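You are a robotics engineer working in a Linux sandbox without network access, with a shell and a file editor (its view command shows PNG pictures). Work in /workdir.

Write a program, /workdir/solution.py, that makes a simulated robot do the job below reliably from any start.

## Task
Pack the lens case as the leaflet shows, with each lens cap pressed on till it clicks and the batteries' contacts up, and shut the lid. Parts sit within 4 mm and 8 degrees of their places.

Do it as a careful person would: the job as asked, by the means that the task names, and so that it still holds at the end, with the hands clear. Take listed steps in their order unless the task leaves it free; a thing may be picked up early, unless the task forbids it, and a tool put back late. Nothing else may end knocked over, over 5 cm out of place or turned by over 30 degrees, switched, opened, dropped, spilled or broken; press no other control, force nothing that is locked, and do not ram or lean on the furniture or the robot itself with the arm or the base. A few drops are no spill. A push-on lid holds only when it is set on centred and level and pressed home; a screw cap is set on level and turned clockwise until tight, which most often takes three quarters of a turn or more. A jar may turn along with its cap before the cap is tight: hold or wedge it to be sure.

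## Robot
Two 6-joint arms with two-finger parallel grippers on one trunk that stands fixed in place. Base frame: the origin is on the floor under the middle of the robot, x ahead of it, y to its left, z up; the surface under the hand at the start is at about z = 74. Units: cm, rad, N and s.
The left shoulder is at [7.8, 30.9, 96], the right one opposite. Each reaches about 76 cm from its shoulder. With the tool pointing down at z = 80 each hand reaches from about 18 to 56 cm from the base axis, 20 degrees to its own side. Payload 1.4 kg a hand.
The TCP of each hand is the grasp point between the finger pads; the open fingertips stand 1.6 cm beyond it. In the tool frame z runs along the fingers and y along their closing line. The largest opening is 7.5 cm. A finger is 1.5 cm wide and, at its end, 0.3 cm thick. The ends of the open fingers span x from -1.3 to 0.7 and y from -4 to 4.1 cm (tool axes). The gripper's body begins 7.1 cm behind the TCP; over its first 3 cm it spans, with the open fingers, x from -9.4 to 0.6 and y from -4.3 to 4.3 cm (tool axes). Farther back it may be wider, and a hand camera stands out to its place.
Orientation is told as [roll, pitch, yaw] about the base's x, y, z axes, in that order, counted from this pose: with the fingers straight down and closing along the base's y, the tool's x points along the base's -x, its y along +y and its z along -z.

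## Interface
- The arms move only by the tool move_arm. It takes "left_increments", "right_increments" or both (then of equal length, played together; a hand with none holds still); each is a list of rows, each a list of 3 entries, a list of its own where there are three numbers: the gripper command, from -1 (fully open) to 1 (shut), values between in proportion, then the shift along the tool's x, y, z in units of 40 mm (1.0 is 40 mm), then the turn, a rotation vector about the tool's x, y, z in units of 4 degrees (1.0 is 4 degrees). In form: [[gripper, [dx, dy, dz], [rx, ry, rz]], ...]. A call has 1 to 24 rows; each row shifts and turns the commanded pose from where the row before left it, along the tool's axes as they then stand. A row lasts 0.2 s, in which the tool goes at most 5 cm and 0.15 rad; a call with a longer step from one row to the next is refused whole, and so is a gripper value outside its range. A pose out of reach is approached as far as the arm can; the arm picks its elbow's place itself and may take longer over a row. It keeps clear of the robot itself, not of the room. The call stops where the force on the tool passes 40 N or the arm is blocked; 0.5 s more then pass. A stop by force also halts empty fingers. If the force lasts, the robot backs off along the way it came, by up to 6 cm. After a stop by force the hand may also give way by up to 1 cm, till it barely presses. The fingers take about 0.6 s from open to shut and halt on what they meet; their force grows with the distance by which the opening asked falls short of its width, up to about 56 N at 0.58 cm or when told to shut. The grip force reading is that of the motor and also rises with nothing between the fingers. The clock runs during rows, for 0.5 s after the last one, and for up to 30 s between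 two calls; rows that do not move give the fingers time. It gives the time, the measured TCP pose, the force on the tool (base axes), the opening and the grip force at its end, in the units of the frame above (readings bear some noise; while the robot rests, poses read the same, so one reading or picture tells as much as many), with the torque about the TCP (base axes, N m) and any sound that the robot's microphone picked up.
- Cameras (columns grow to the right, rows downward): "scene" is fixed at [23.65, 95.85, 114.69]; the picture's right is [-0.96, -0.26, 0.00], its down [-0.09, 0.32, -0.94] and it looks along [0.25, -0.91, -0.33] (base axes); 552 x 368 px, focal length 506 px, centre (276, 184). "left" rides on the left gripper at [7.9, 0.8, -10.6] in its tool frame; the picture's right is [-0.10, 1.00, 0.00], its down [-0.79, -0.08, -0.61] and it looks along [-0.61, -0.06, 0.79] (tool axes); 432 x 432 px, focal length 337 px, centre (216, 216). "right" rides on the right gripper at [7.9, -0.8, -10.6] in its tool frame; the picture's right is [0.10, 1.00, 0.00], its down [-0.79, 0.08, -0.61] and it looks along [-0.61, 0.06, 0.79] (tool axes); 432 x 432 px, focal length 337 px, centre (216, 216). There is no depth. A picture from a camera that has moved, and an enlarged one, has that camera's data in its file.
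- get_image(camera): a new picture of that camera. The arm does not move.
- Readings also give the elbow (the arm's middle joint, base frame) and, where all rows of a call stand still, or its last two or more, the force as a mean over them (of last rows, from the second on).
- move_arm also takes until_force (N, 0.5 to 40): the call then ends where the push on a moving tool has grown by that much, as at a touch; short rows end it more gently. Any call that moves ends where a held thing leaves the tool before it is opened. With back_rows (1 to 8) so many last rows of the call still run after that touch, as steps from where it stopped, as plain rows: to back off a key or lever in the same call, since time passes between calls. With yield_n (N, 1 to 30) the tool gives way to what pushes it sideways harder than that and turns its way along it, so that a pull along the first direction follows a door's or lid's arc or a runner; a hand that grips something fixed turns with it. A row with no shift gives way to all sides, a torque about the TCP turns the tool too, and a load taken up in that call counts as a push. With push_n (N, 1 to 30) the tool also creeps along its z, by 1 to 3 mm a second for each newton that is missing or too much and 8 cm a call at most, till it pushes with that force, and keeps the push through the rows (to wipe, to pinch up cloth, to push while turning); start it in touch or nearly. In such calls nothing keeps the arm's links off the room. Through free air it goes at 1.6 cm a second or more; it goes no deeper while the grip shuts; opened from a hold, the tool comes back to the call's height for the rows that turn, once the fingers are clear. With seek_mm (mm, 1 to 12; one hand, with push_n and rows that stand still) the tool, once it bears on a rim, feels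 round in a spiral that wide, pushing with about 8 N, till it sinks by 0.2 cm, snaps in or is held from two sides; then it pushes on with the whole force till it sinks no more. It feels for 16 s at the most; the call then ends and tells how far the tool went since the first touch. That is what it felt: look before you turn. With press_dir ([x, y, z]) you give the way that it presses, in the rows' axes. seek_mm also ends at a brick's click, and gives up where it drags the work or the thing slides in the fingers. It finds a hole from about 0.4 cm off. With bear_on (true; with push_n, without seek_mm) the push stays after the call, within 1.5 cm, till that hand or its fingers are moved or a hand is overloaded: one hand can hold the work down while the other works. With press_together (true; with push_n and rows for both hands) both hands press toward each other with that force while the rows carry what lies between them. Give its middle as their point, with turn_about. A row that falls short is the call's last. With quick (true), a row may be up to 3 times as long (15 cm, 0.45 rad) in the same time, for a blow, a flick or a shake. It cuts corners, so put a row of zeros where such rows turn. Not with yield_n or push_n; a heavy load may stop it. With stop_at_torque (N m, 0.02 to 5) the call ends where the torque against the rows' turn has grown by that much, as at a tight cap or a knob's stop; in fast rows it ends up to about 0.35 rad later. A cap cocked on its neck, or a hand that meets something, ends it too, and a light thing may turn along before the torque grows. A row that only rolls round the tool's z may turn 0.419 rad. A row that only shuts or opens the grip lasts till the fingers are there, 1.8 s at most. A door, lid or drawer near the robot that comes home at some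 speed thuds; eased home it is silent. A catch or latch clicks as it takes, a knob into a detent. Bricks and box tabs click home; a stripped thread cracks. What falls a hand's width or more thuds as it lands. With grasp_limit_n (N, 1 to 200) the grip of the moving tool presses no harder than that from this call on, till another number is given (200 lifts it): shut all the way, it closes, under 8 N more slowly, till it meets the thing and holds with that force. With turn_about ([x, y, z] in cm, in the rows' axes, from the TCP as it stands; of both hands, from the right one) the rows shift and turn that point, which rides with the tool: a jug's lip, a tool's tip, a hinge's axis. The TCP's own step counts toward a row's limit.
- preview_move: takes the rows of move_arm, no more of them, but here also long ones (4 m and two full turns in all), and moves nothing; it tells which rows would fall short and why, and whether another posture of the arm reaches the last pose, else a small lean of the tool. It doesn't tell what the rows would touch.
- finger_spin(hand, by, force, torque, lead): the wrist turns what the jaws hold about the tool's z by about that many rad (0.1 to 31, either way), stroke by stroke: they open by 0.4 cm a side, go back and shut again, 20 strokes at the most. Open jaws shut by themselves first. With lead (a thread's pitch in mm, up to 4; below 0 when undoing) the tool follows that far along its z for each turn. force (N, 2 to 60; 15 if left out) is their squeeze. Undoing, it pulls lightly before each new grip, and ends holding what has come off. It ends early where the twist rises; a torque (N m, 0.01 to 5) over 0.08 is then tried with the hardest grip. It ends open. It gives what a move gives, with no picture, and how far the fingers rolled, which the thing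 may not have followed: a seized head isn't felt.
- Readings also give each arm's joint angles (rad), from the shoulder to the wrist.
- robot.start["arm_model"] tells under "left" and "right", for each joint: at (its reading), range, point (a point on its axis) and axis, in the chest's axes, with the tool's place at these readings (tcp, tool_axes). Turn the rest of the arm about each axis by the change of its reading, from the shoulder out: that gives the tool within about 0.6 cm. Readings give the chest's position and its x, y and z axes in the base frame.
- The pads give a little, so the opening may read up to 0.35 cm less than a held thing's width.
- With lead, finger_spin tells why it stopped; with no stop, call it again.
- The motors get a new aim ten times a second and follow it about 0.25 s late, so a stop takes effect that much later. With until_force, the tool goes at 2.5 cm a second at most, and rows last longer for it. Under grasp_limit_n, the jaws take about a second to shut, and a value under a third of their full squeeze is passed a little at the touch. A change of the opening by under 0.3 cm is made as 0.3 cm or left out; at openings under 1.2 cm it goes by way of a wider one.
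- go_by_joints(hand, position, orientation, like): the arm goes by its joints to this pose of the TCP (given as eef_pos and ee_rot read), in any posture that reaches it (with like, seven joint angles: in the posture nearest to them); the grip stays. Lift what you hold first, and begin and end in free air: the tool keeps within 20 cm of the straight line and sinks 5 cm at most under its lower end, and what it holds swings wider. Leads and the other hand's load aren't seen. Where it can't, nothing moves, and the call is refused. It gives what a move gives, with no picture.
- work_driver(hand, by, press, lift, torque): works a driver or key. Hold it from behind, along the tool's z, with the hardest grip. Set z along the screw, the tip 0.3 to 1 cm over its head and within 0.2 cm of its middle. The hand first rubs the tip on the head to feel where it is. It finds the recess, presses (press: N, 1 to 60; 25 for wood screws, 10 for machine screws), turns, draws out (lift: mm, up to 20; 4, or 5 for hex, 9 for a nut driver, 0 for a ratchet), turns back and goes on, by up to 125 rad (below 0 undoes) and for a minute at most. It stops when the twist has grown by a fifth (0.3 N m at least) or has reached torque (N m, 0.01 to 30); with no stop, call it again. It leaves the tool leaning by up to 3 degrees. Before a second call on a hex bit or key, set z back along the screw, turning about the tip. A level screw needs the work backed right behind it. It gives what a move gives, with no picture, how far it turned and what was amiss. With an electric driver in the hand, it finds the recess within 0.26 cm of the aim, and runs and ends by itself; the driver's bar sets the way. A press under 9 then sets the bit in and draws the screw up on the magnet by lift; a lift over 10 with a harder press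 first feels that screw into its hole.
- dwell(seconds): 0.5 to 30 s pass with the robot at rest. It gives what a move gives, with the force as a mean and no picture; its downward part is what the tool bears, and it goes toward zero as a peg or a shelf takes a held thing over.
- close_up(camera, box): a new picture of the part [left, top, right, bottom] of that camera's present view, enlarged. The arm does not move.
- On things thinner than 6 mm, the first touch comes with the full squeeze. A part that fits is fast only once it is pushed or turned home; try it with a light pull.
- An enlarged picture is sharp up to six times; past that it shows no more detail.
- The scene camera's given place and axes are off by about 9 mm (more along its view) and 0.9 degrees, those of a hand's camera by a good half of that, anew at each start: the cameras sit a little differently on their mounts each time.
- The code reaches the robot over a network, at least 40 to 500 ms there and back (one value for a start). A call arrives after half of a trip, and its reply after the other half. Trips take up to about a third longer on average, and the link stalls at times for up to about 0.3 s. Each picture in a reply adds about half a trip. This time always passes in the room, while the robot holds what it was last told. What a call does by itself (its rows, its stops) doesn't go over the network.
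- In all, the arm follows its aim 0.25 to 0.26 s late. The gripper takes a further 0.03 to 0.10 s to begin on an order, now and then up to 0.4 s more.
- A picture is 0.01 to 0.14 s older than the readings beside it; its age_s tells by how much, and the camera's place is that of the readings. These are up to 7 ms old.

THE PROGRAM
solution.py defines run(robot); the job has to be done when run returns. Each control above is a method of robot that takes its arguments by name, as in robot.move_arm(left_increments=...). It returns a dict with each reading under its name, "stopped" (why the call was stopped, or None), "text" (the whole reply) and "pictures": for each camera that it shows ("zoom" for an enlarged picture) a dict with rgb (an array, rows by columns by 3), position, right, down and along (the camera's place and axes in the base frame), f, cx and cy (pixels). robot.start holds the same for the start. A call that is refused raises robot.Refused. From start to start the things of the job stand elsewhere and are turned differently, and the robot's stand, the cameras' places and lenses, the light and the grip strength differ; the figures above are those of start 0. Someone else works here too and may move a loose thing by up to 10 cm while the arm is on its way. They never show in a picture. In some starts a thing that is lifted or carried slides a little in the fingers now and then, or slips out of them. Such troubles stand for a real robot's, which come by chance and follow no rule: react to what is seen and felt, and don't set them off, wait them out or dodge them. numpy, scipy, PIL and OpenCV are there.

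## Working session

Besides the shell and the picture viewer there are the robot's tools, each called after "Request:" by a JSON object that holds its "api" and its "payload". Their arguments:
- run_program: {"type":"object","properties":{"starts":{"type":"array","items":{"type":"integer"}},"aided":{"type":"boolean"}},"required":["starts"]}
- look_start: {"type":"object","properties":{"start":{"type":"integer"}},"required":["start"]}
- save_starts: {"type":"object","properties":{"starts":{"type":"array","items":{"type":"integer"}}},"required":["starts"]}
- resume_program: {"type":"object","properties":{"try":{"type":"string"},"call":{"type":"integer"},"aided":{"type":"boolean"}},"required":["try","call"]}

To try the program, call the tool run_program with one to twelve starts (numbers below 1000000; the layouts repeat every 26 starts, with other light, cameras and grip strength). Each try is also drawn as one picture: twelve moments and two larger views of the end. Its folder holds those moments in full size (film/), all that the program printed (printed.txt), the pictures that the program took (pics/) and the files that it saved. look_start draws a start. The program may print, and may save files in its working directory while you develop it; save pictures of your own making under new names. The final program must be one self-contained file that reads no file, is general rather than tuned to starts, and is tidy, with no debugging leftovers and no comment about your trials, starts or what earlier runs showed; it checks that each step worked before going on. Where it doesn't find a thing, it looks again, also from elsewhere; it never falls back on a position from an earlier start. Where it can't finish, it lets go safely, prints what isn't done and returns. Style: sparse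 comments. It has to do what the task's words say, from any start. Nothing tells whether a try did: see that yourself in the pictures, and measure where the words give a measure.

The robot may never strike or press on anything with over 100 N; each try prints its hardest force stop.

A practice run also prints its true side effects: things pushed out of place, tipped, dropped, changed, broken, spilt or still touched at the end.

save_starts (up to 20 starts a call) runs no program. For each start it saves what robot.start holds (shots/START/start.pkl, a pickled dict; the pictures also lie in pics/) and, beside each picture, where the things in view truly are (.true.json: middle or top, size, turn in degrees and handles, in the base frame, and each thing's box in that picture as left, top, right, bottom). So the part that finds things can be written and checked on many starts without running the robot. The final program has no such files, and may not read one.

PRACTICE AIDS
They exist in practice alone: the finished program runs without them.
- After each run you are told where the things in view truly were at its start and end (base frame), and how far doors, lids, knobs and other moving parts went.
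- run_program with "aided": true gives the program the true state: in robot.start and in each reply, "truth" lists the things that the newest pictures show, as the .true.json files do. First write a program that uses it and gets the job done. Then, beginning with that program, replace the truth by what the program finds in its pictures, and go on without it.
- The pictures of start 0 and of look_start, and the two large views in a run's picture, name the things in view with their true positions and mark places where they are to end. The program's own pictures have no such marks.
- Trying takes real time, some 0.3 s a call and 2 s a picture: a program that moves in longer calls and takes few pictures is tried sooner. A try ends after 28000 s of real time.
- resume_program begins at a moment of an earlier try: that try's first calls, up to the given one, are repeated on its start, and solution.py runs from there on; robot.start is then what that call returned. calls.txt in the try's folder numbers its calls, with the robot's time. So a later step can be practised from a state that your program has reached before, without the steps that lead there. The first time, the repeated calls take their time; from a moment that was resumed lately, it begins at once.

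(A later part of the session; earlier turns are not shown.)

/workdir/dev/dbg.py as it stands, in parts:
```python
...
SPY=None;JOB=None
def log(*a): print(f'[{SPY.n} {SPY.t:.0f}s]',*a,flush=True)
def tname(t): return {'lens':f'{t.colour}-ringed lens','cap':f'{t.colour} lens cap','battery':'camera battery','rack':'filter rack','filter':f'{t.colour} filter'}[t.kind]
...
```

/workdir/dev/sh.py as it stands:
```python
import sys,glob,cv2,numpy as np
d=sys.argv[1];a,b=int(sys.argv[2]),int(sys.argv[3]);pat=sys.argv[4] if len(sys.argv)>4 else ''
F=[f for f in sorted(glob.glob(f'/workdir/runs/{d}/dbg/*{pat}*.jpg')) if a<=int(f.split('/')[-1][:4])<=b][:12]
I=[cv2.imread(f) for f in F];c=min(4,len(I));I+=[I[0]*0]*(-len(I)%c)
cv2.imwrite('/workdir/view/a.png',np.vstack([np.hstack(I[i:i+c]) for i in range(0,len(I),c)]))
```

Request:
{"api": "run_program", "payload": {"starts": [0,1,3,22], "aided": true}}

```text
start 0: the program ran to its end; ended at 641 s after 383 calls; force stops 0; side effects: lens cap is still touched; picture: runs/023_start0/film.png
truly, at the start (base frame, cm): lens case middle [34.4, -3.1, 75.9], turned -90.0 degrees; red-ringed lens middle [36.9, 20.3, 76.4], turned 43.0 degrees; yellow-ringed lens middle [46.4, 35.8, 76.6], turned 146.0 degrees; green-ringed lens middle [58.6, 9.1, 76.7], turned 87.0 degrees; white-ringed lens middle [35.4, 31.4, 76.9], turned 76.0 degrees; orange filter middle [53.9, 16.2, 77.1], turned -80.0 degrees; blue filter middle [52.5, 24.5, 77.1], turned -80.0 degrees; grey filter middle [53.2, 20.4, 77.1], turned -80.0 degrees; camera battery middle [30.3, -32.7, 76.6], turned 4.0 degrees; camera battery middle [36.5, -28.0, 76.6], turned -14.0 degrees; red lens cap middle [30.6, -43.9, 74.7], turned -62.0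 degrees; green lens cap middle [45.1, -40.7, 74.7], turned -172.0 degrees; white lens cap middle [59.1, -17.1, 74.7], turned 5.0 degrees; lens case lid middle [50.3, -3.0, 85.5], turned to 108.0 degrees (shut 0.0, open 108.0); filter rack middle [53.2, 20.4, 75.0], turned -80.0 degrees
truly, at the end (base frame, cm): lens case middle [33.1, -2.1, 75.9], turned -95.0 degrees; red-ringed lens middle [39.4, 8.0, 77.2], turned -51.0 degrees; yellow-ringed lens middle [38.8, 0.8, 77.4], turned 33.0 degrees; green-ringed lens middle [38.2, -6.4, 77.5], turned 42.0 degrees; white-ringed lens middle [37.7, -13.8, 77.7], turned 20.0 degrees; orange filter middle [53.9, 16.2, 77.1], turned -80.0 degrees; blue filter middle [52.5, 24.5, 77.1], turned -80.0 degrees; grey filter middle [53.2, 20.4, 77.1], turned -80.0 degrees; camera battery middle [30.3, -32.7, 76.6], turned 4.0 degrees; camera battery middle [36.5, -28.0, 76.6], turned -14.0 degrees; red lens cap middle [39.4, 8.0, 79.2], turned 60.0 degrees; yellow lens cap middle [49.1, -29.2, 74.7], turned 128.0 degrees; green lens cap middle [38.2, -6.4, 79.9], turned -27.0 degrees; white lens cap middle [38.5, -12.7, 88.8], turned -162.0 degrees; lens case lid middle [48.9, -3.4, 85.5], turned to 108.0 degrees (shut 0.0, open 108.0); filter rack middle [53.2, 20.4, 75.0], turned -80.0 degrees
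truly, parts that move: lens case lid turns from 0 (shut) to 108 (open) degrees: 108 at the start, 67.7 to 108 on the way, 108 at the end
 has swung in the fingers
[345 615s] RECOVER
[349 619s] hold s0.63 n27 w4.14 top [0.29 0.22 0.55] turn [ 0.14 -0.64  0.24]
there is nowhere to put the white cap
[349 619s] RECOVER
[351 620s] hold s0.65 n28 w4.14 top [0.23 0.27 0.74] turn [ 0.11 -0.74  0.19]
there is nowhere to put the white cap
[351 620s] RECOVER
[353 622s] hold s0.40 n17 w4.14 top [0.22 0.27 0.78] turn [ 0.07 -0.41  0.13]
there is nowhere to put the white cap
[353 622s] RECOVER
[355 623s] hold s0.52 n23 w4.14 top [0.22 0.27 0.77] turn [ 0.15 -0.25  0.26]
there is nowhere to put the white cap
[355 623s] RECOVER
[357 624s] hold s0.50 n22 w4.14 top [0.2  0.27 0.82] turn [ 0.12 -0.15  0.22]
there is nowhere to put the white cap
[357 624s] RECOVER
[359 626s] hold s0.57 n25 w4.14 top [0.2  0.26 0.8 ] turn [0.11 0.1  0.2 ]
there is nowhere to put the white cap
[359 626s] RECOVER
[361 627s] hold s0.58 n26 w4.14 top [0.19 0.26 0.82] turn [0.1  0.03 0.19]
there is nowhere to put the white cap
[361 627s] RECOVER
[363 628s] hold s0.29 n13 w4.14 top [0.17 0.28 0.83] turn [0.11 0.32 0.22]
there is nowhere to put the white cap
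[363 628s] RECOVER
[365 629s] hold s0.61 n27 w4.14 top [0.11 0.22 0.94] turn [0.   0.95 0.03]
there is nowhere to put the white cap
[365 629s] RECOVER
[367 631s] hold s0.41 n17 w4.14 top [0.09 0.23 0.95] turn [0.03 0.7  0.07]
there is nowhere to put the white cap
[367 631s] RECOVER
[369 632s] hold s0.50 n22 w4.14 top [-0.03  0.24  1.05] turn [-0.01 -0.33 -0.03]
there is nowhere to put the white cap
[369 632s] RECOVER
[371 633s] hold s0.72 n31 w4.14 top [0.02 0.19 1.07] turn [-0.05  0.97 -0.07]
there is nowhere to put the white cap
[371 633s] RECOVER
[373 634s] hold s0.81 n35 w4.14 top [0.06 0.19 1.03] turn [0.12 1.22 0.23]
there is nowhere to put the white cap
[373 634s] RECOVER
[375 636s] hold s0.77 n33 w4.14 top [0.07 0.19 1.02] turn [0.15 0.69 0.26]
there is nowhere to put the white cap
[375 636s] RECOVER
[377 637s] hold s0.81 n35 w4.14 top [0.07 0.18 1.02] turn [0.18 0.39 0.29]
there is nowhere to put the white cap
[377 637s] RECOVER
[379 638s] hold s0.79 n34 w4.14 top [0.07 0.18 1.03] turn [0.21 0.36 0.34]
there is nowhere to put the white cap
[379 638s] RECOVER
[381 639s] hold s0.73 n32 w4.14 top [0.06 0.18 1.04] turn [0.22 0.39 0.35]
there is nowhere to put the white cap
[381 639s] RECOVER
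[383 640s] hold s0.73 n32 w4.14 top [0.06 0.18 1.04] turn [0.22 0.53 0.36]
there is nowhere to put the white cap
Not finished: there is nowhere to put the white cap
[383 640s] END cpu 93

start 1: the program ran to its end; ended at 768 s after 458 calls; force stops 0; side effects: none; picture: runs/023_start1/film.png
truly, at the start (base frame, cm): lens case middle [37.3, -1.8, 75.9], turned -91.0 degrees; red-ringed lens middle [38.0, 41.4, 76.4], turned 81.0 degrees; yellow-ringed lens middle [32.2, 21.2, 76.6], turned -107.0 degrees; green-ringed lens middle [28.7, 31.8, 76.7], turned -151.0 degrees; orange filter middle [52.9, 21.8, 77.1], turned -92.0 degrees; blue filter middle [53.1, 30.2, 77.1], turned -92.0 degrees; grey filter middle [53.0, 26.0, 77.1], turned -92.0 degrees; camera battery middle [28.4, -21.7, 76.6], turned -39.0 degrees; camera battery middle [38.3, -40.8, 76.6], turned 59.0 degrees; red lens cap middle [36.0, -23.8, 74.7], turned 172.0 degrees; yellow lens cap middle [48.1, -36.1, 74.7], turned 155.0 degrees; green lens cap middle [27.8, -47.9, 74.7], turned -144.0 degrees; lens case lid middle [53.2, -2.1, 85.5], turned to 108.0 degrees (shut 0.0, open 108.0); filter rack middle [53.0, 26.0, 75.0], turned -92.0 degrees
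truly, at the end (base frame, cm): lens case middle [37.3, -1.8, 75.9], turned -91.0 degrees; red-ringed lens middle [43.0, 8.7, 77.2], turned -11.0 degrees; yellow-ringed lens middle [42.7, 1.5, 77.4], turned -158.0 degrees; green-ringed lens middle [42.7, -5.9, 77.5], turned 63.0 degrees; white-ringed lens middle [42.5, -13.0, 77.7], turned 48.0 degrees; orange filter middle [35.0, 9.7, 77.3], turned -91.0 degrees; blue filter middle [34.8, 5.7, 77.3], turned -91.0 degrees; grey filter middle [34.9, 1.8, 77.3], turned -92.0 degrees; camera battery middle [34.4, -5.2, 77.4], turned -91.0 degrees; red lens cap middle [43.0, 8.7, 79.2], turned -136.0 degrees; yellow lens cap middle [42.7, 1.5, 79.6], turned -98.0 degrees; green lens cap middle [42.7, -5.9, 79.9], turned -20.0 degrees; white lens cap middle [42.5, -13.0, 80.2], turned 85.0 degrees
truly, parts that move: lens case lid turns from 0 (shut) to 108 (open) degrees: 108 at the start, -0 to 108 on the way, -0 at the end
]
[367 618s] hold s0.94 n46 w0.74 top [ 0.09 -0.    0.27] turn [0.25 1.64 1.07]
[371 626s] hold s0.94 n47 w0.73 top [-0.04 -0.04  0.47] turn [-0.16 -1.74 -0.39]
[371 626s]   sight unseen 0 est [-0.14  0.39  6.66] TRUE [-0.26  0.26  6.5 ] yaw 1 tilt [2]
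[375 629s] hold s1.00 n50 w0.73 top [-0.05 -0.02  0.49] turn [ 0.11 -0.01 -0.34]
[375 629s]   sight unseen 0 est [-0.1   0.22  4.11] TRUE [-0.16  0.17  3.9 ] yaw 1 tilt [1]
[378 636s]   IN True h 0.11  [-1.2 -0.3  5.3]
[381 639s] MOVE grey filter left tilt 8 cost 1.4 from [52.88 25.66] err 0.27 SEAT
[384 645s] refit rack m0.96 s0.98 moved [-0.01 -0.02  0.  ]
[391 654s] hold s0.91 n48 w0.72 top [0.29 0.05 0.42] turn [ 0.26 -3.61  0.37]
[394 659s] hold s0.77 n41 w0.72 top [0.26 0.02 0.49] turn [-0.5   0.03 -0.31]
[394 659s]   sight unseen 0 est [ 0.04 -0.05  7.21] TRUE [0.04 0.14 6.6 ] yaw 0 tilt [1]
[397 661s] hold s0.75 n40 w0.72 top [0.18 0.02 0.61] turn [-0.13  0.8  -0.33]
[397 661s]   sight unseen 0 est [0.09 0.14 4.02] TRUE [0.04 0.24 3.5 ] yaw 0 tilt [1]
[401 668s]   IN True h 0.40  [-0.2 -0.3  6.2]
[404 672s] MOVE battery right tilt 0 cost 1.2 from [ 37.76 -41.01] err 0.49 SEAT
[408 680s] refit battery m0.66 s0.91 moved [ 0.02 -0.07 -0.19]
[413 687s] hold s0.86 n50 w3.74 top [-0.17  0.02  0.41] turn [ 0.16 -0.2  -0.04]
[416 691s] hold s0.88 n51 w3.74 top [-0.12  0.02  0.33] turn [-0.16  0.23  0.33]
[416 691s]   sight unseen 0 est [0.01 0.25 6.97] TRUE [-0.05  0.08  7.1 ] yaw 0 tilt [0, 1]
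[419 693s] hold s0.97 n56 w3.74 top [-0.1   0.02  0.3 ] turn [-0.04 -0.03 -0.05]
[419 693s]   sight unseen 0 est [ 0.08 -0.03  4.11] TRUE [ 0.05 -0.22  4.2 ] yaw 0 tilt [0, 0]
[422 700s]   IN True h -0.14 heard: snap [-1.  -0.7  5.5]
[425 703s] MOVE battery right tilt 0 cost 1.4 from [ 27.65 -21.78] err 0.1 SEAT
[428 709s] refit battery m1.00 s1.00 moved [ 0.1   0.08 -0.08]
[433 716s] hold s1.00 n58 w3.74 top [-0.02  0.02  0.73] turn [ 0.04  0.   -0.7 ]
[436 721s] hold s1.00 n58 w3.74 top [-0.04  0.03  0.75] turn [0.03 0.07 0.24]
[436 721s]   sight unseen 0 est [-0.14  0.23  6.84] TRUE [ 6.65 -0.12  0.  ] yaw 0 tilt [1, 0]
[439 723s] hold s1.00 n58 w3.74 top [-0.02  0.03  0.72] turn [ 0.14  0.15 -0.19]
[439 723s]   sight unseen 0 est [ 0.15 -0.18  4.19] TRUE [ 0.15 -0.34  4.2 ] yaw 0 tilt [1, 0]
[442 729s]   IN True h -0.08 heard: snap [-0.2 -0.7  4.2]
[445 733s] MOVE lid right 0 1.0 [  5.   -17.6    1.57   0.3    0.    -0.6    0.58  -1.57]
[453 757s] TEXT heard: thud
[456 762s]   lid 0.0 [-0.0]
[458 768s] END cpu 92

start 3: the program ran to its end; ended at 1562 s after 674 calls; force stops 0; side effects: lens on the floor; picture: runs/023_start3/film.png
truly, at the start (base frame, cm): lens case middle [49.5, -6.2, 75.9], turned -83.0 degrees; red-ringed lens middle [54.7, 16.9, 76.4], turned -73.0 degrees; yellow-ringed lens middle [44.4, 42.1, 76.6], turned -91.0 degrees; green-ringed lens middle [39.7, 30.7, 76.7], turned 96.0 degrees; white-ringed lens middle [46.1, 21.9, 76.9], turned 140.0 degrees; orange filter middle [58.5, 26.3, 77.1], turned -73.0 degrees; blue filter middle [56.0, 34.3, 77.1], turned -73.0 degrees; grey filter middle [57.3, 30.3, 77.1], turned -73.0 degrees; camera battery middle [40.3, -37.9, 76.6], turned -8.0 degrees; camera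 battery middle [41.4, -25.9, 76.6], turned -177.0 degrees; red lens cap middle [64.6, -43.3, 74.7], turned 179.0 degrees; yellow lens cap middle [70.2, -25.2, 74.7], turned -78.0 degrees; green lens cap middle [56.1, -34.7, 74.7], turned 12.0 degrees; white lens cap middle [47.6, -45.0, 74.7], turned -123.0 degrees; lens case lid middle [65.3, -4.3, 85.5], turned to 108.0 degrees (shut 0.0, open 108.0); filter rack middle [57.3, 30.3, 75.0], turned -73.0 degrees
truly, at the end (base frame, cm): lens case middle [49.5, -6.2, 75.9], turned -83.0 degrees; red-ringed lens middle [51.8, 22.2, 76.4], turned -72.0 degrees; yellow-ringed lens middle [51.0, 45.3, 76.6], turned -73.0 degrees; green-ringed lens middle [44.4, 33.4, 76.7], turned 97.0 degrees; orange filter middle [58.5, 26.3, 77.1], turned -73.0 degrees; blue filter middle [56.0, 34.3, 77.1], turned -73.0 degrees; grey filter middle [57.3, 30.3, 77.1], turned -73.0 degrees; camera battery middle [40.3, -37.9, 76.6], turned -8.0 degrees; camera battery middle [41.4, -25.9, 76.6], turned -177.0 degrees; red lens cap middle [64.6, -43.3, 74.7], turned 179.0 degrees; yellow lens cap middle [70.2, -25.2, 74.7], turned -78.0 degrees; green lens cap middle [56.1, -34.7, 74.7], turned 12.0 degrees; white lens cap middle [47.6, -45.0, 74.7], turned -123.0 degrees; filter rack middle [57.3, 30.3, 75.0], turned -73.0 degrees; leaflet middle [79.7, 29.1, 87.3], turned -74.0 degrees
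truly, parts that move: lens case lid turns from 0 (shut) to 108 (open) degrees: 108 at the start, 67.7 to 108 on the way, 108 at the end
left tilt 24 cost 2.1 from [56.46 17.14] err 1.75 SEAT
[483 1159s] refit red lens NONE
the red lens is not where it was
[483 1159s] RECOVER
[492 1172s] refit red lens m0.81 s0.91 moved [ 0.22 -0.    0.28]
[530 1264s]   search False [('yellow lens', 2.58), ('green lens', 2.44), ('white lens', 'none')] leaflet True
[530 1264s] MOVE yellow lens left tilt 32 cost 2.6 from [45.96 43.41] err 2.58 SEAT
[534 1274s] refit yellow lens m0.97 s0.99 moved [1.64 0.93 0.01]
the yellow lens has moved
[534 1274s] RECOVER
[538 1280s] MOVE green lens left tilt 40 cost 3.8 from [41.46 32.22] err 2.44 SEAT
[541 1284s] refit green lens m0.74 s0.87 moved [ 1.48  0.81 -0.03]
the green lens has moved
[541 1284s] RECOVER
[545 1291s] MOVE red lens left tilt 24 cost 2.1 from [49.62 22.12] err 0.52 SEAT
[548 1295s] refit red lens m0.79 s0.92 moved [-0.17  0.27 -0.22]
the grip on the red lens failed
[552 1304s] RECOVER
[556 1311s] MOVE yellow lens left tilt 32 cost 2.6 from [47.6  44.33] err 0.79 SEAT
[559 1316s] refit yellow lens m0.96 s0.99 moved [ 0.05 -0.04 -0.02]
the grip on the yellow lens failed
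[565 1327s] RECOVER
[569 1334s] MOVE green lens left tilt 40 cost 3.7 from [42.93 33.02] err 0.76 SEAT
[572 1338s] refit green lens m0.79 s0.95 moved [ 0.02 -0.03  0.01]
the grip on the green lens failed
[578 1350s] RECOVER
[582 1356s] MOVE red lens left tilt 24 cost 2.1 from [49.45 22.4 ] err 1.16 SEAT
[585 1360s] refit red lens m0.82 s0.94 moved [ 0.6   0.17 -0.03]
the grip on the red lens failed
[590 1371s] RECOVER
[594 1377s] MOVE yellow lens left tilt 32 cost 2.6 from [47.65 44.3 ] err 2.44 SEAT
[597 1382s] refit yellow lens m0.98 s0.99 moved [1.48 0.74 0.06]
the yellow lens has moved
[597 1382s] RECOVER
[601 1388s] MOVE green lens left tilt 40 cost 3.7 from [42.95 32.99] err 2.28 SEAT
[604 1393s] refit green lens m0.80 s0.91 moved [1.42 0.64 0.01]
the green lens has moved
[604 1393s] RECOVER
[608 1399s] MOVE red lens left tilt 24 cost 2.1 from [50.05 22.56] err 2.35 SEAT
[611 1404s] refit red lens NONE
the red lens is not where it was
[611 1404s] RECOVER
[620 1417s] refit red lens m0.69 s0.87 moved [-0.32 -0.61  0.34]
[666 1544s]   search False [('yellow lens', 0.86), ('green lens', 0.72), ('white lens', 'none')] leaflet True
[666 1544s] MOVE yellow lens left tilt 32 cost 2.6 from [49.13 45.04] err 0.86 SEAT
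[669 1552s] refit yellow lens m0.98 s0.99 moved [ 0.04 -0.07 -0.03]
the grip on the yellow lens failed
Not finished: the grip on the yellow lens failed
[674 1562s] END cpu 213

start 22: the program ran to its end; ended at 729 s after 409 calls; force stops 0; side effects: lens cap is still touched; picture: runs/023_start22/film.png
truly, at the start (base frame, cm): lens case middle [38.1, 0.0, 75.9], turned -90.0 degrees; red-ringed lens middle [30.7, 25.0, 76.4], turned -84.0 degrees; yellow-ringed lens middle [50.8, 41.0, 76.6], turned 71.0 degrees; green-ringed lens middle [35.1, 42.7, 76.7], turned -130.0 degrees; white-ringed lens middle [30.1, 34.7, 76.9], turned -120.0 degrees; orange filter middle [47.4, 24.5, 77.1], turned -111.0 degrees; blue filter middle [50.4, 32.4, 77.1], turned -111.0 degrees; grey filter middle [48.9, 28.5, 77.1], turned -111.0 degrees; camera battery middle [58.7, -30.3, 76.6], turned 54.0 degrees; camera battery middle [46.2, -25.8, 76.6], turned -128.0 degrees; red lens cap middle [27.2, -23.6, 74.7], turned -163.0 degrees; yellow lens cap middle [53.9, -21.9, 74.7], turned 44.0 degrees; green lens cap middle [35.4, -23.4, 74.7], turned 60.0 degrees; lens case lid middle [54.0, -0.1, 85.5], turned to 108.0 degrees (shut 0.0, open 108.0); filter rack middle [48.9, 28.5, 75.0], turned -111.0 degrees
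truly, at the end (base frame, cm): lens case middle [28.5, -4.4, 75.9], turned -93.0 degrees; yellow-ringed lens middle [34.1, -1.4, 77.4], turned -22.0 degrees; green-ringed lens middle [33.8, -8.6, 77.5], turned 137.0 degrees; white-ringed lens middle [33.3, -16.0, 77.7], turned 111.0 degrees; camera battery middle [58.7, -30.3, 76.6], turned 54.0 degrees; camera battery middle [46.2, -25.8, 76.6], turned -128.0 degrees; red lens cap middle [34.7, 6.0, 79.2], turned -4.0 degrees; yellow lens cap middle [34.1, -1.4, 79.6], turned 58.0 degrees; green lens cap middle [33.8, -8.6, 79.9], turned -142.0 degrees; white lens cap middle [31.3, -11.3, 84.7], turned 39.0 degrees; lens case lid middle [44.4, -5.3, 85.5], turned to 108.0 degrees (shut 0.0, open 108.0)
truly, parts that move: lens case lid turns from 0 (shut) to 108 (open) degrees: 108 at the start, 108 to 108 on the way, 108 at the end
old s0.45 n19 w4.17 top [0.01 0.05 1.09] turn [-0.01  0.17 -0.02]
there is nowhere to put the white cap
[354 675s] RECOVER
[357 678s] hold s0.45 n19 w4.17 top [-0.03  0.05  1.15] turn [-0.05 -0.06 -0.1 ]
there is nowhere to put the white cap
[357 678s] RECOVER
[360 680s] hold s0.50 n21 w4.17 top [0.01 0.03 1.09] turn [-0.08  0.25 -0.16]
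there is nowhere to put the white cap
[360 680s] RECOVER
[363 683s] hold s0.50 n21 w4.17 top [0.   0.02 1.1 ] turn [-0.06  0.04 -0.12]
there is nowhere to put the white cap
[363 683s] RECOVER
[368 689s] hold s0.57 n24 w4.17 top [-0.07  0.02  1.24] turn [ 0.01 -0.12  0.03]
there is nowhere to put the white cap
[368 689s] RECOVER
[371 692s] hold s0.60 n25 w4.17 top [-0.07  0.03  1.24] turn [0.03 0.11 0.05]
there is nowhere to put the white cap
[371 692s] RECOVER
[374 694s] hold s0.55 n23 w4.17 top [-0.07  0.02  1.25] turn [ 0.    0.23 -0.  ]
there is nowhere to put the white cap
[374 694s] RECOVER
[377 697s] hold s0.51 n22 w4.17 top [-0.08  0.03  1.26] turn [-0.02  0.64 -0.04]
there is nowhere to put the white cap
[377 697s] RECOVER
[380 701s] hold s0.52 n22 w4.17 top [-0.09  0.03  1.26] turn [-0.01  0.49 -0.03]
there is nowhere to put the white cap
[380 701s] RECOVER
[383 704s] hold s0.53 n23 w4.17 top [-0.12  0.05  1.29] turn [0.02 0.33 0.04]
there is nowhere to put the white cap
[383 704s] RECOVER
[386 706s] hold s0.49 n21 w4.17 top [-0.15  0.06  1.31] turn [0.   0.23 0.  ]
there is nowhere to put the white cap
[386 706s] RECOVER
[389 709s] hold s0.66 n21 w4.17 top [-0.12  0.07  1.29] turn [0.04 0.01 0.08]
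there is nowhere to put the white cap
[389 709s] RECOVER
[392 712s] hold s0.57 n24 w4.17 top [0.01 0.11 1.16] turn [ 0.01 -0.31  0.03]
there is nowhere to put the white cap
[392 712s] RECOVER
[395 715s] hold s0.46 n19 w4.17 top [-0.01  0.09  1.18] turn [-0.01 -0.14 -0.01]
there is nowhere to put the white cap
[395 715s] RECOVER
[398 718s] hold s0.48 n20 w4.17 top [-0.06  0.09  1.23] turn [ 0.   -0.12  0.01]
there is nowhere to put the white cap
[398 718s] RECOVER
[401 720s] hold s0.49 n21 w4.17 top [-0.06  0.1   1.24] turn [0.02 0.01 0.04]
there is nowhere to put the white cap
[401 720s] RECOVER
[406 726s] hold s0.48 n20 w4.17 top [-0.06  0.1   1.24] turn [ 0.03 -0.03  0.05]
there is nowhere to put the white cap
[406 726s] RECOVER
[409 728s] hold s0.48 n20 w4.17 top [-0.06  0.1   1.23] turn [ 0.03 -0.09  0.05]
there is nowhere to put the white cap
Not finished: there is nowhere to put the white cap
[409 728s] END cpu 91
```

```bash
cd /workdir; sed -i "s|def log(\*a): print(f'\[{SPY.n} {SPY.t:.0f}s\]',\*a,flush=True)|def log(*a): print(f'[{SPY.n} {SPY.t:.0f}s]',*a,file=open('log.txt','a'))|" dev/dbg.py; grep -n "def log" dev/dbg.py; grep -v "refit\|hold s" runs/023_start0/printed.txt | head -60 | cut -c1-170; grep -B1 -A3 "hold" runs/023_start0/printed.txt | awk '/^\[3[1-4]/' | cut -c1-150 | head -30
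```

```text
29:def log(*a): print(f'[{SPY.n} {SPY.t:.0f}s]',*a,file=open('log.txt','a'))
[78 144s]   search True [] leaflet True
[78 144s] MOVE drag right [10.3 -4. ] [-0.71  0.71] 3 from [35.34 -3.21] -90 to [34.35 -1.6 ] -96
[92 174s]   case [34.04 -2.47] -95 (array([34.4 , -2.21]), -95)
[92 174s] MOVE lid right 65 0.8 [ 13.   -17.6    1.57   0.     0.    -0.6    0.58  -1.57]
[101 199s]   lid 68.9 [67.7]
[101 199s] MOVE yellow cap right tilt 0 cost 3.7 from [52.97 -7.74] err 0.39 aside [ 50.16 -30.71]
the yellow cap has moved
[105 210s] RECOVER
[109 215s] MOVE yellow cap right tilt 16 cost 3.6 from [53.47 -6.62] err 0.83 aside [ 48.36 -29.11]
[130 250s] MOVE green lens left tilt 24 cost 3.7 from [58.49  8.75] err 0.23 aside [33.35 49.3 ]
[151 285s] MOVE lid right 108 0.8 [ 13.   -17.6    1.57   0.     0.    -0.6    0.58  -1.57]
[163 310s]   lid 108.0 [108.0]
[163 310s] MOVE green lens left tilt 8 cost 1.1 from [33.61 49.32] err 0.25 SEAT
[176 334s]   sight unseen 0 est [-0.43  0.48  5.93] TRUE [-0.39  0.53  5.6 ] yaw 0 tilt [1]
[179 336s]   sight unseen 0 est [-0.1  -0.02  3.92] TRUE [-0.05  0.05  3.6 ] yaw 0 tilt [1]
[183 343s]   IN True h 0.22  [ 1.4 -2.4  2.4]
[186 347s] MOVE yellow lens left tilt 0 cost 1.1 from [46.08 35.63] err 0.24 SEAT
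[202 378s]   sight unseen 0 est [-0.09 -0.22  6.74] TRUE [-0.06 -0.18  6.4 ] yaw 0 tilt [1]
[206 381s]   sight unseen 0 est [-0.09 -0.02  3.85] TRUE [ 0.03 -0.07  3.5 ] yaw 0 tilt [0]
[210 388s]   IN True h 0.22  [ 1.3 -0.8  4.2]
[213 392s] MOVE red lens left tilt 0 cost 1.3 from [36.57 20.02] err 0.27 SEAT
[228 417s]   sight unseen 0 est [0.13 0.06 6.85] TRUE [ 0.1 -0.   6.6] yaw 0 tilt [0]
[231 419s]   sight unseen 0 est [-0.04 -0.15  4.24] TRUE [ 0.02 -0.21  4.  ] yaw 0 tilt [0]
[234 425s]   IN True h 0.18  [ 0.1 -0.6  4.2]
[237 429s] MOVE white lens left tilt 16 cost 1.8 from [35.27 31.15] err 0.49 SEAT
the white lens is not where it was
[240 436s] RECOVER
[253 459s]   search True [] leaflet True
[253 459s] MOVE white lens left tilt 24 cost 1.7 from [42.96 35.48] err 0.6 SEAT
[264 478s]   sight unseen 0 est [-0.78 -0.08  6.23] TRUE [-0.72  0.03  6.  ] yaw 0 tilt [1]
[268 481s]   sight unseen 0 est [-0.06  0.16  4.22] TRUE [-0.04  0.29  4.  ] yaw 0 tilt [0]
[271 487s]   IN True h 0.14  [ 1.1 -1.3  2. ]
[274 491s] MOVE green cap right tilt 8 cost 1.3 from [ 44.83 -40.89] err 0.13 SEAT
[295 526s]   sight unseen 0 est [-0.14  0.04  3.72] TRUE [0.05 0.06 3.8 ] yaw 0 tilt [1]
[298 528s]   sight unseen 0 est [-0.05  0.29  1.94] TRUE [0.04 0.16 1.9 ] yaw 0 tilt [3]
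[303 536s] TEXT heard: snap
[303 536s]   IN True h -0.28 heard: snap [ 0.  -0.5  9.4]
[306 540s] MOVE red cap right tilt 8 cost 1.9 from [ 30.31 -43.63] err 0.44 SEAT
[319 569s]   sight unseen 0 est [-0.08  0.05  3.11] TRUE [-0.11  0.08  2.9 ] yaw 0 tilt [1]
[323 572s]   sight unseen 0 est [-0.02  0.05  2.06] TRUE [-0.11  0.08  1.8 ] yaw 0 tilt [2]
[329 581s] TEXT heard: snap
[329 581s]   IN True h -0.07 heard: snap [-0.2 -1.6  9.2]
[332 586s] MOVE white cap right tilt 16 cost 2.8 from [ 58.91 -17.35] err 0.27 SEAT
[345 615s]   sight unseen 0 est [-0.61 -0.11  4.23] TRUE [-0.3  -0.23  3.2 ] yaw 0 tilt [1]
the white cap has swung in the fingers
[345 615s] RECOVER
there is nowhere to put the white cap
[349 619s] RECOVER
there is nowhere to put the white cap
[351 620s] RECOVER
there is nowhere to put the white cap
[353 622s] RECOVER
there is nowhere to put the white cap
[355 623s] RECOVER
there is nowhere to put the white cap
[357 624s] RECOVER
there is nowhere to put the white cap
[359 626s] RECOVER
there is nowhere to put the white cap
[361 627s] RECOVER
[310 551s] refit red cap m0.93 s0.93 moved [ 0.02 -0.13 -0.06]
[315 558s] hold s0.80 n33 w5.34 top [0.17 0.21 1.06] turn [-0.89 -0.4   0.26]
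[319 569s] hold s0.67 n28 w5.34 top [0.17 0.18 1.06] turn [-0.47  0.56  0.13]
[319 569s]   sight unseen 0 est [-0.08  0.05  3.11] TRUE [-0.11  0.08  2.9 ] yaw 0 tilt [1]
[323 572s] hold s0.38 n15 w5.34 top [0.18 0.19 1.05] turn [ 0.53 -0.41 -0.17]
[323 572s]   sight unseen 0 est [-0.02  0.05  2.06] TRUE [-0.11  0.08  1.8 ] yaw 0 tilt [2]
[329 581s] TEXT heard: snap
[329 581s]   IN True h -0.07 heard: snap [-0.2 -1.6  9.2]
[336 596s] refit white cap m0.88 s0.97 moved [0.32 0.49 0.21]
[341 604s] hold s0.38 n15 w4.14 top [-0.04 -0.1   1.05] turn [0. 0. 0.]
[345 615s] hold s0.44 n18 w4.14 top [0.4  0.02 0.36] turn [  0.07 -21.23   0.09]
[345 615s]   sight unseen 0 est [-0.61 -0.11  4.23] TRUE [-0.3  -0.23  3.2 ] yaw 0 tilt [1]
[345 615s] RECOVER
[349 619s] hold s0.63 n27 w4.14 top [0.29 0.22 0.55] turn [ 0.14 -0.64  0.24]
[349 619s] RECOVER
```

```bash
cd /workdir; head -50 runs/023_start3/printed.txt | cut -c1-190
```

```text
[66 113s]   search True [] leaflet True
[66 113s] MOVE red lens left tilt 24 cost 2.1 from [55.06 17.47] err 0.24 SEAT
[70 153s] refit red lens m0.75 s0.85 moved [0.   0.28 0.03]
the grip on the red lens failed
[75 163s] RECOVER
[79 170s] MOVE yellow lens left tilt 32 cost 2.7 from [44.58 42.46] err 0.52 SEAT
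[82 177s] refit yellow lens m0.94 s0.97 moved [-0.21  0.06  0.02]
the grip on the yellow lens failed
[89 189s] RECOVER
[93 196s] MOVE white lens left tilt 0 cost 3.0 from [46.36 22.35] err 0.34 aside [28.07 17.64]
[96 202s] refit white lens m0.85 s0.96 moved [0.01 0.09 0.33]
[101 211s] hold s1.00 n65 w3.58 top [-0.07  0.29  0.85] turn [ 1.06 -0.47  0.01]
[103 215s] hold s0.97 n62 w3.58 top [-0.07  0.29  0.87] turn [ 0.42 -0.39  0.  ]
[108 224s] TEXT heard: thud
[109 226s] TEXT heard: thud, thud, thud
[110 226s] refit white lens m0.03 s0.20 moved [-0.36  0.28 -0.11]
the white lens is not where it was
[110 226s] RECOVER
[157 345s]   search False [('red lens', 2.05), ('yellow lens', 2.57), ('white lens', 'none')] leaflet True
[157 345s] MOVE lid left 65 0.8 [-15.5  -15.     0.     0.3    0.3   -0.4    0.45   1.57]
[168 379s]   lid 68.9 [68.7]
[182 422s] refit white lens NONE
[185 425s] refit white lens m0.03 s0.16 moved [ 0.01 -0.02  0.  ]
[223 536s]   search False [('red lens', 2.05), ('yellow lens', 2.57), ('white lens', 'none')] leaflet True
[223 536s] MOVE lid left 108 0.8 [-15.5  -15.     0.     0.3    0.3   -0.4    0.45   1.57]
[233 557s]   lid 108.0 [108.0]
[282 695s]   search False [('red lens', 2.05), ('yellow lens', 2.57), ('white lens', 'none')] leaflet True
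[282 695s] MOVE lid left 65 0.8 [-15.5  -15.     0.     0.3    0.3   -0.4    0.45   1.57]
[292 722s]   lid 67.7 [67.9]
[337 846s]   search False [('red lens', 2.05), ('yellow lens', 2.57), ('white lens', 'none')] leaflet True
[337 846s] MOVE lid left 108 0.8 [-15.5  -15.     0.     0.3    0.3   -0.4    0.45   1.57]
[347 870s]   lid 108.0 [108.0]
[362 903s] refit white lens m0.03 s0.20 moved [-0.07  0.28 -0.03]
[367 915s] refit white lens m0.04 s0.24 moved [ 0.03  0.81 -0.03]
[374 934s] refit white lens m0.04 s0.20 moved [ 0.28  1.33 -0.11]
[378 943s] refit white lens m0.05 s0.25 moved [ 0.42 -0.04  0.02]
[411 1032s]   search False [('red lens', 2.05), ('yellow lens', 2.57), ('white lens', 'none')] leaflet True
[411 1032s] MOVE green lens left tilt 40 cost 3.9 from [39.99 31.03] err 0.4 SEAT
[415 1040s] refit green lens m0.84 s0.97 moved [-0.37 -0.45 -0.07]
the grip on the green lens failed
[419 1049s] RECOVER
[423 1055s] MOVE red lens left tilt 24 cost 2.1 from [55.06 17.75] err 2.05 SEAT
[426 1060s] refit red lens m0.95 s0.96 moved [ 1.51 -0.19  0.01]
the red lens has moved
[426 1060s] RECOVER
[430 1066s] MOVE yellow lens left tilt 32 cost 2.7 from [44.36 42.53] err 2.57 SEAT
[433 1071s] refit yellow lens m0.96 s0.96 moved [1.55 0.89 0.03]
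the yellow lens has moved
[433 1071s] RECOVER
[437 1078s] MOVE green lens left tilt 40 cost 3.9 from [39.62 30.57] err 3.18 SEAT
```

```bash
cd /workdir; awk '$1>=66 && $1<=112' runs/023_start3/trace.txt | cut -c1-150; python dev/sh.py 023_start3 66 112
```

```text
67 147.0 right 15 at [ 19.78 -42.9  105.46] off [-0.05 -0.06 -0.19] F [ 0.6 -0.9 -1. ] w 7.5 {}
68 148.8 left 1 at [ 19.83  43.09 105.39] off [ 0.04 -0.03  0.1 ] F [0.2 0.1 0.1] w 6.5 {'grasp_limit_n': 40}
69 152.8 left 16 at [54.03 18.38 83.48] off [-0.06  0.21  0.55] F [-3.   0.7  0.3] w 6.5 {}
71 154.9 left 4 at [54.56 18.06 81.28] off [ 0.15 -0.17  0.13] F [-5.3  0.6 -1.4] w 6.5 {}
72 156.7 left 5 at [54.91 17.93 79.68] off [ 0.21 -0.08  0.22] F [ 0.1 -0.1  0.9] w 6.5 {}
73 157.9 left 1 at [54.78 17.93 79.47] off [ 0.03 -0.06 -0.04] F [0.1 0.5 0.9] w 6.5 {}
74 161.6 left 6 at [55.02 17.86 79.84] off [ 0.24 -0.07  0.37] F [0.8 0.2 1.9] w 0.0 {}
75 163.4 left 3 at [54.86 17.91 79.68] off [ 0.08 -0.02  0.21] F [-0.3  0.2  1.5] w 6.62 {}
76 164.6 right 2 at [ 19.79 -42.91 105.5 ] off [ 0.01 -0.01  0.04] F [ 0.4 -0.5 -1.9] w 7.5 {}
77 165.8 left 2 at [54.74 17.94 79.4 ] off [-0.12  0.03 -0.28] F [ 1.1 -0.2  0.6] w 6.62 {}
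78 167.9 left 6 at [54.44 17.98 81.36] off [-0.31  0.03 -1.03] F [ 0.1  0.4 -0.4] w 6.62 {}
79 170.1 left 6 at [53.66 18.59 86.05] off [0.02 0.01 0.05] F [ 1.9 -0.1 -1.8] w 6.62 {}
80 173.5 left 1 at [53.68 18.59 86.04] off [ 0.02 -0.   -0.01] F [ 0.8 -0.2 -1.2] w 6.22 {'grasp_limit_n': 40}
81 177.0 left 13 at [43.23 42.02 83.46] off [0.17 0.04 0.16] F [ 1.5 -0.5  0.6] w 6.22 {}
83 178.9 left 3 at [43.5  42.2  81.95] off [0.16 0.   0.42] F [-0.6 -0.4  0.5] w 6.22 {}
84 180.1 left 2 at [43.36 42.19 81.56] off [ 0.02 -0.01  0.03] F [-0.1 -1.4  0.2] w 6.22 {}
85 181.7 left 4 at [43.73 42.38 79.7 ] off [-0.08  0.03 -0.12] F [ 0.9  0.2 -0.1] w 6.22 {}
86 182.7 left 1 at [43.72 42.39 79.7 ] off [-0.07  0.03 -0.09] F [-1.5 -1.4  0.9] w 6.22 {}
87 183.7 left 1 at [43.78 42.35 79.72] off [-0.08  0.03 -0.16] F [-0.3  0.4 -0.6] w 6.22 {}
88 187.5 left 6 at [43.87 42.41 79.88] off [0.09 0.06 0.15] F [-0.7 -0.2  0.5] w 0.0 {}
89 189.4 left 3 at [43.86 42.41 79.88] off [0.08 0.06 0.15] F [1.2 0.9 0. ] w 6.15 {}
90 190.6 right 2 at [ 19.79 -42.92 105.55] off [-0.   -0.01  0.05] F [-0.3  0.2 -0.7] w 7.5 {}
91 191.8 left 2 at [43.86 42.41 79.88] off [-0.  0.  0.] F [-0.2  0.6 -0.8] w 6.15 {}
92 193.9 left 6 at [43.88 42.39 82.59] off [ 0.03 -0.02 -0.28] F [-1.8  0.2 -1.8] w 6.15 {}
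93 195.7 left 5 at [42.91 42.09 85.92] off [-0.07  0.01 -0.08] F [-0.2  0.  -0.7] w 6.15 {}
94 198.8 left 1 at [42.99 42.08 86.11] off [ 0.08 -0.01  0.18] F [-4.3 -2.5 -1. ] w 5.45 {'grasp_limit_n': 40}
95 202.1 left 12 at [46.59 22.37 84.35] off [0.23 0.02 0.54] F [-2.5  0.9  0. ] w 5.45 {}
97 204.3 left 4 at [46.28 22.41 82.49] off [-0.09 -0.03  0.16] F [-1.   0.2 -0.1] w 5.45 {}
98 206.1 left 5 at [46.39 22.44 80.68] off [ 0.02 -0.    0.05] F [-1.5  0.9  0.9] w 5.45 {}
99 208.7 left 6 at [46.31 22.45 80.49] off [-0.08  0.01 -0.19] F [ 0.  -1.2  0.1] w 3.58 {}
100 210.8 left 6 at [46.15 22.49 81.87] off [-0.17  0.03 -1.11] F [ 0.2  0.  -2.5] w 3.58 {}
102 215.3 left 14 at [27.96 17.46 82.98] off [0.09 0.07 0.33] F [ 2.7 -1.  -1. ] w 3.58 {}
104 217.7 left 5 at [27.94 17.22 81.03] off [ 0.07 -0.16  0.25] F [ 1.  -0.7 -0.9] w 3.58 {}
105 218.6 left 1 at [27.88 17.32 80.88] off [-0.01 -0.02  0.04] F [-0.3  0.  -1.1] w 3.58 {}
106 220.9 left 7 at [27.9  17.36 79.45] off [ 0.02 -0.02 -0.02] F [0.2 0.2 0.2] w 3.58 {}
107 222.1 left 2 at [27.93 17.31 79.29] off [ 0.03 -0.05 -0.01] F [-0.3  0.7 -0.4] w 3.58 {}
108 223.5 left 2 at [27.94 17.36 79.27] off [ 0.04 -0.01 -0.03] F [-0.5  0.8 -0.3] w 5.38 {}
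109 225.5 left 6 at [27.79 17.39 82.53] off [-0.16  0.1  -0.24] F [-0.1  1.  -0.5] w 5.38 {}
111 227.2 right 2 at [ 19.77 -42.97 105.62] off [-0.02 -0.04  0.07] F [-0.7  1.5 -1.4] w 7.5 {}
112 228.5 left 2 at [27.8  17.39 82.54] off [0.01 0.   0.01] F [-0.2  0.8 -1.8] w 5.38 {}
```

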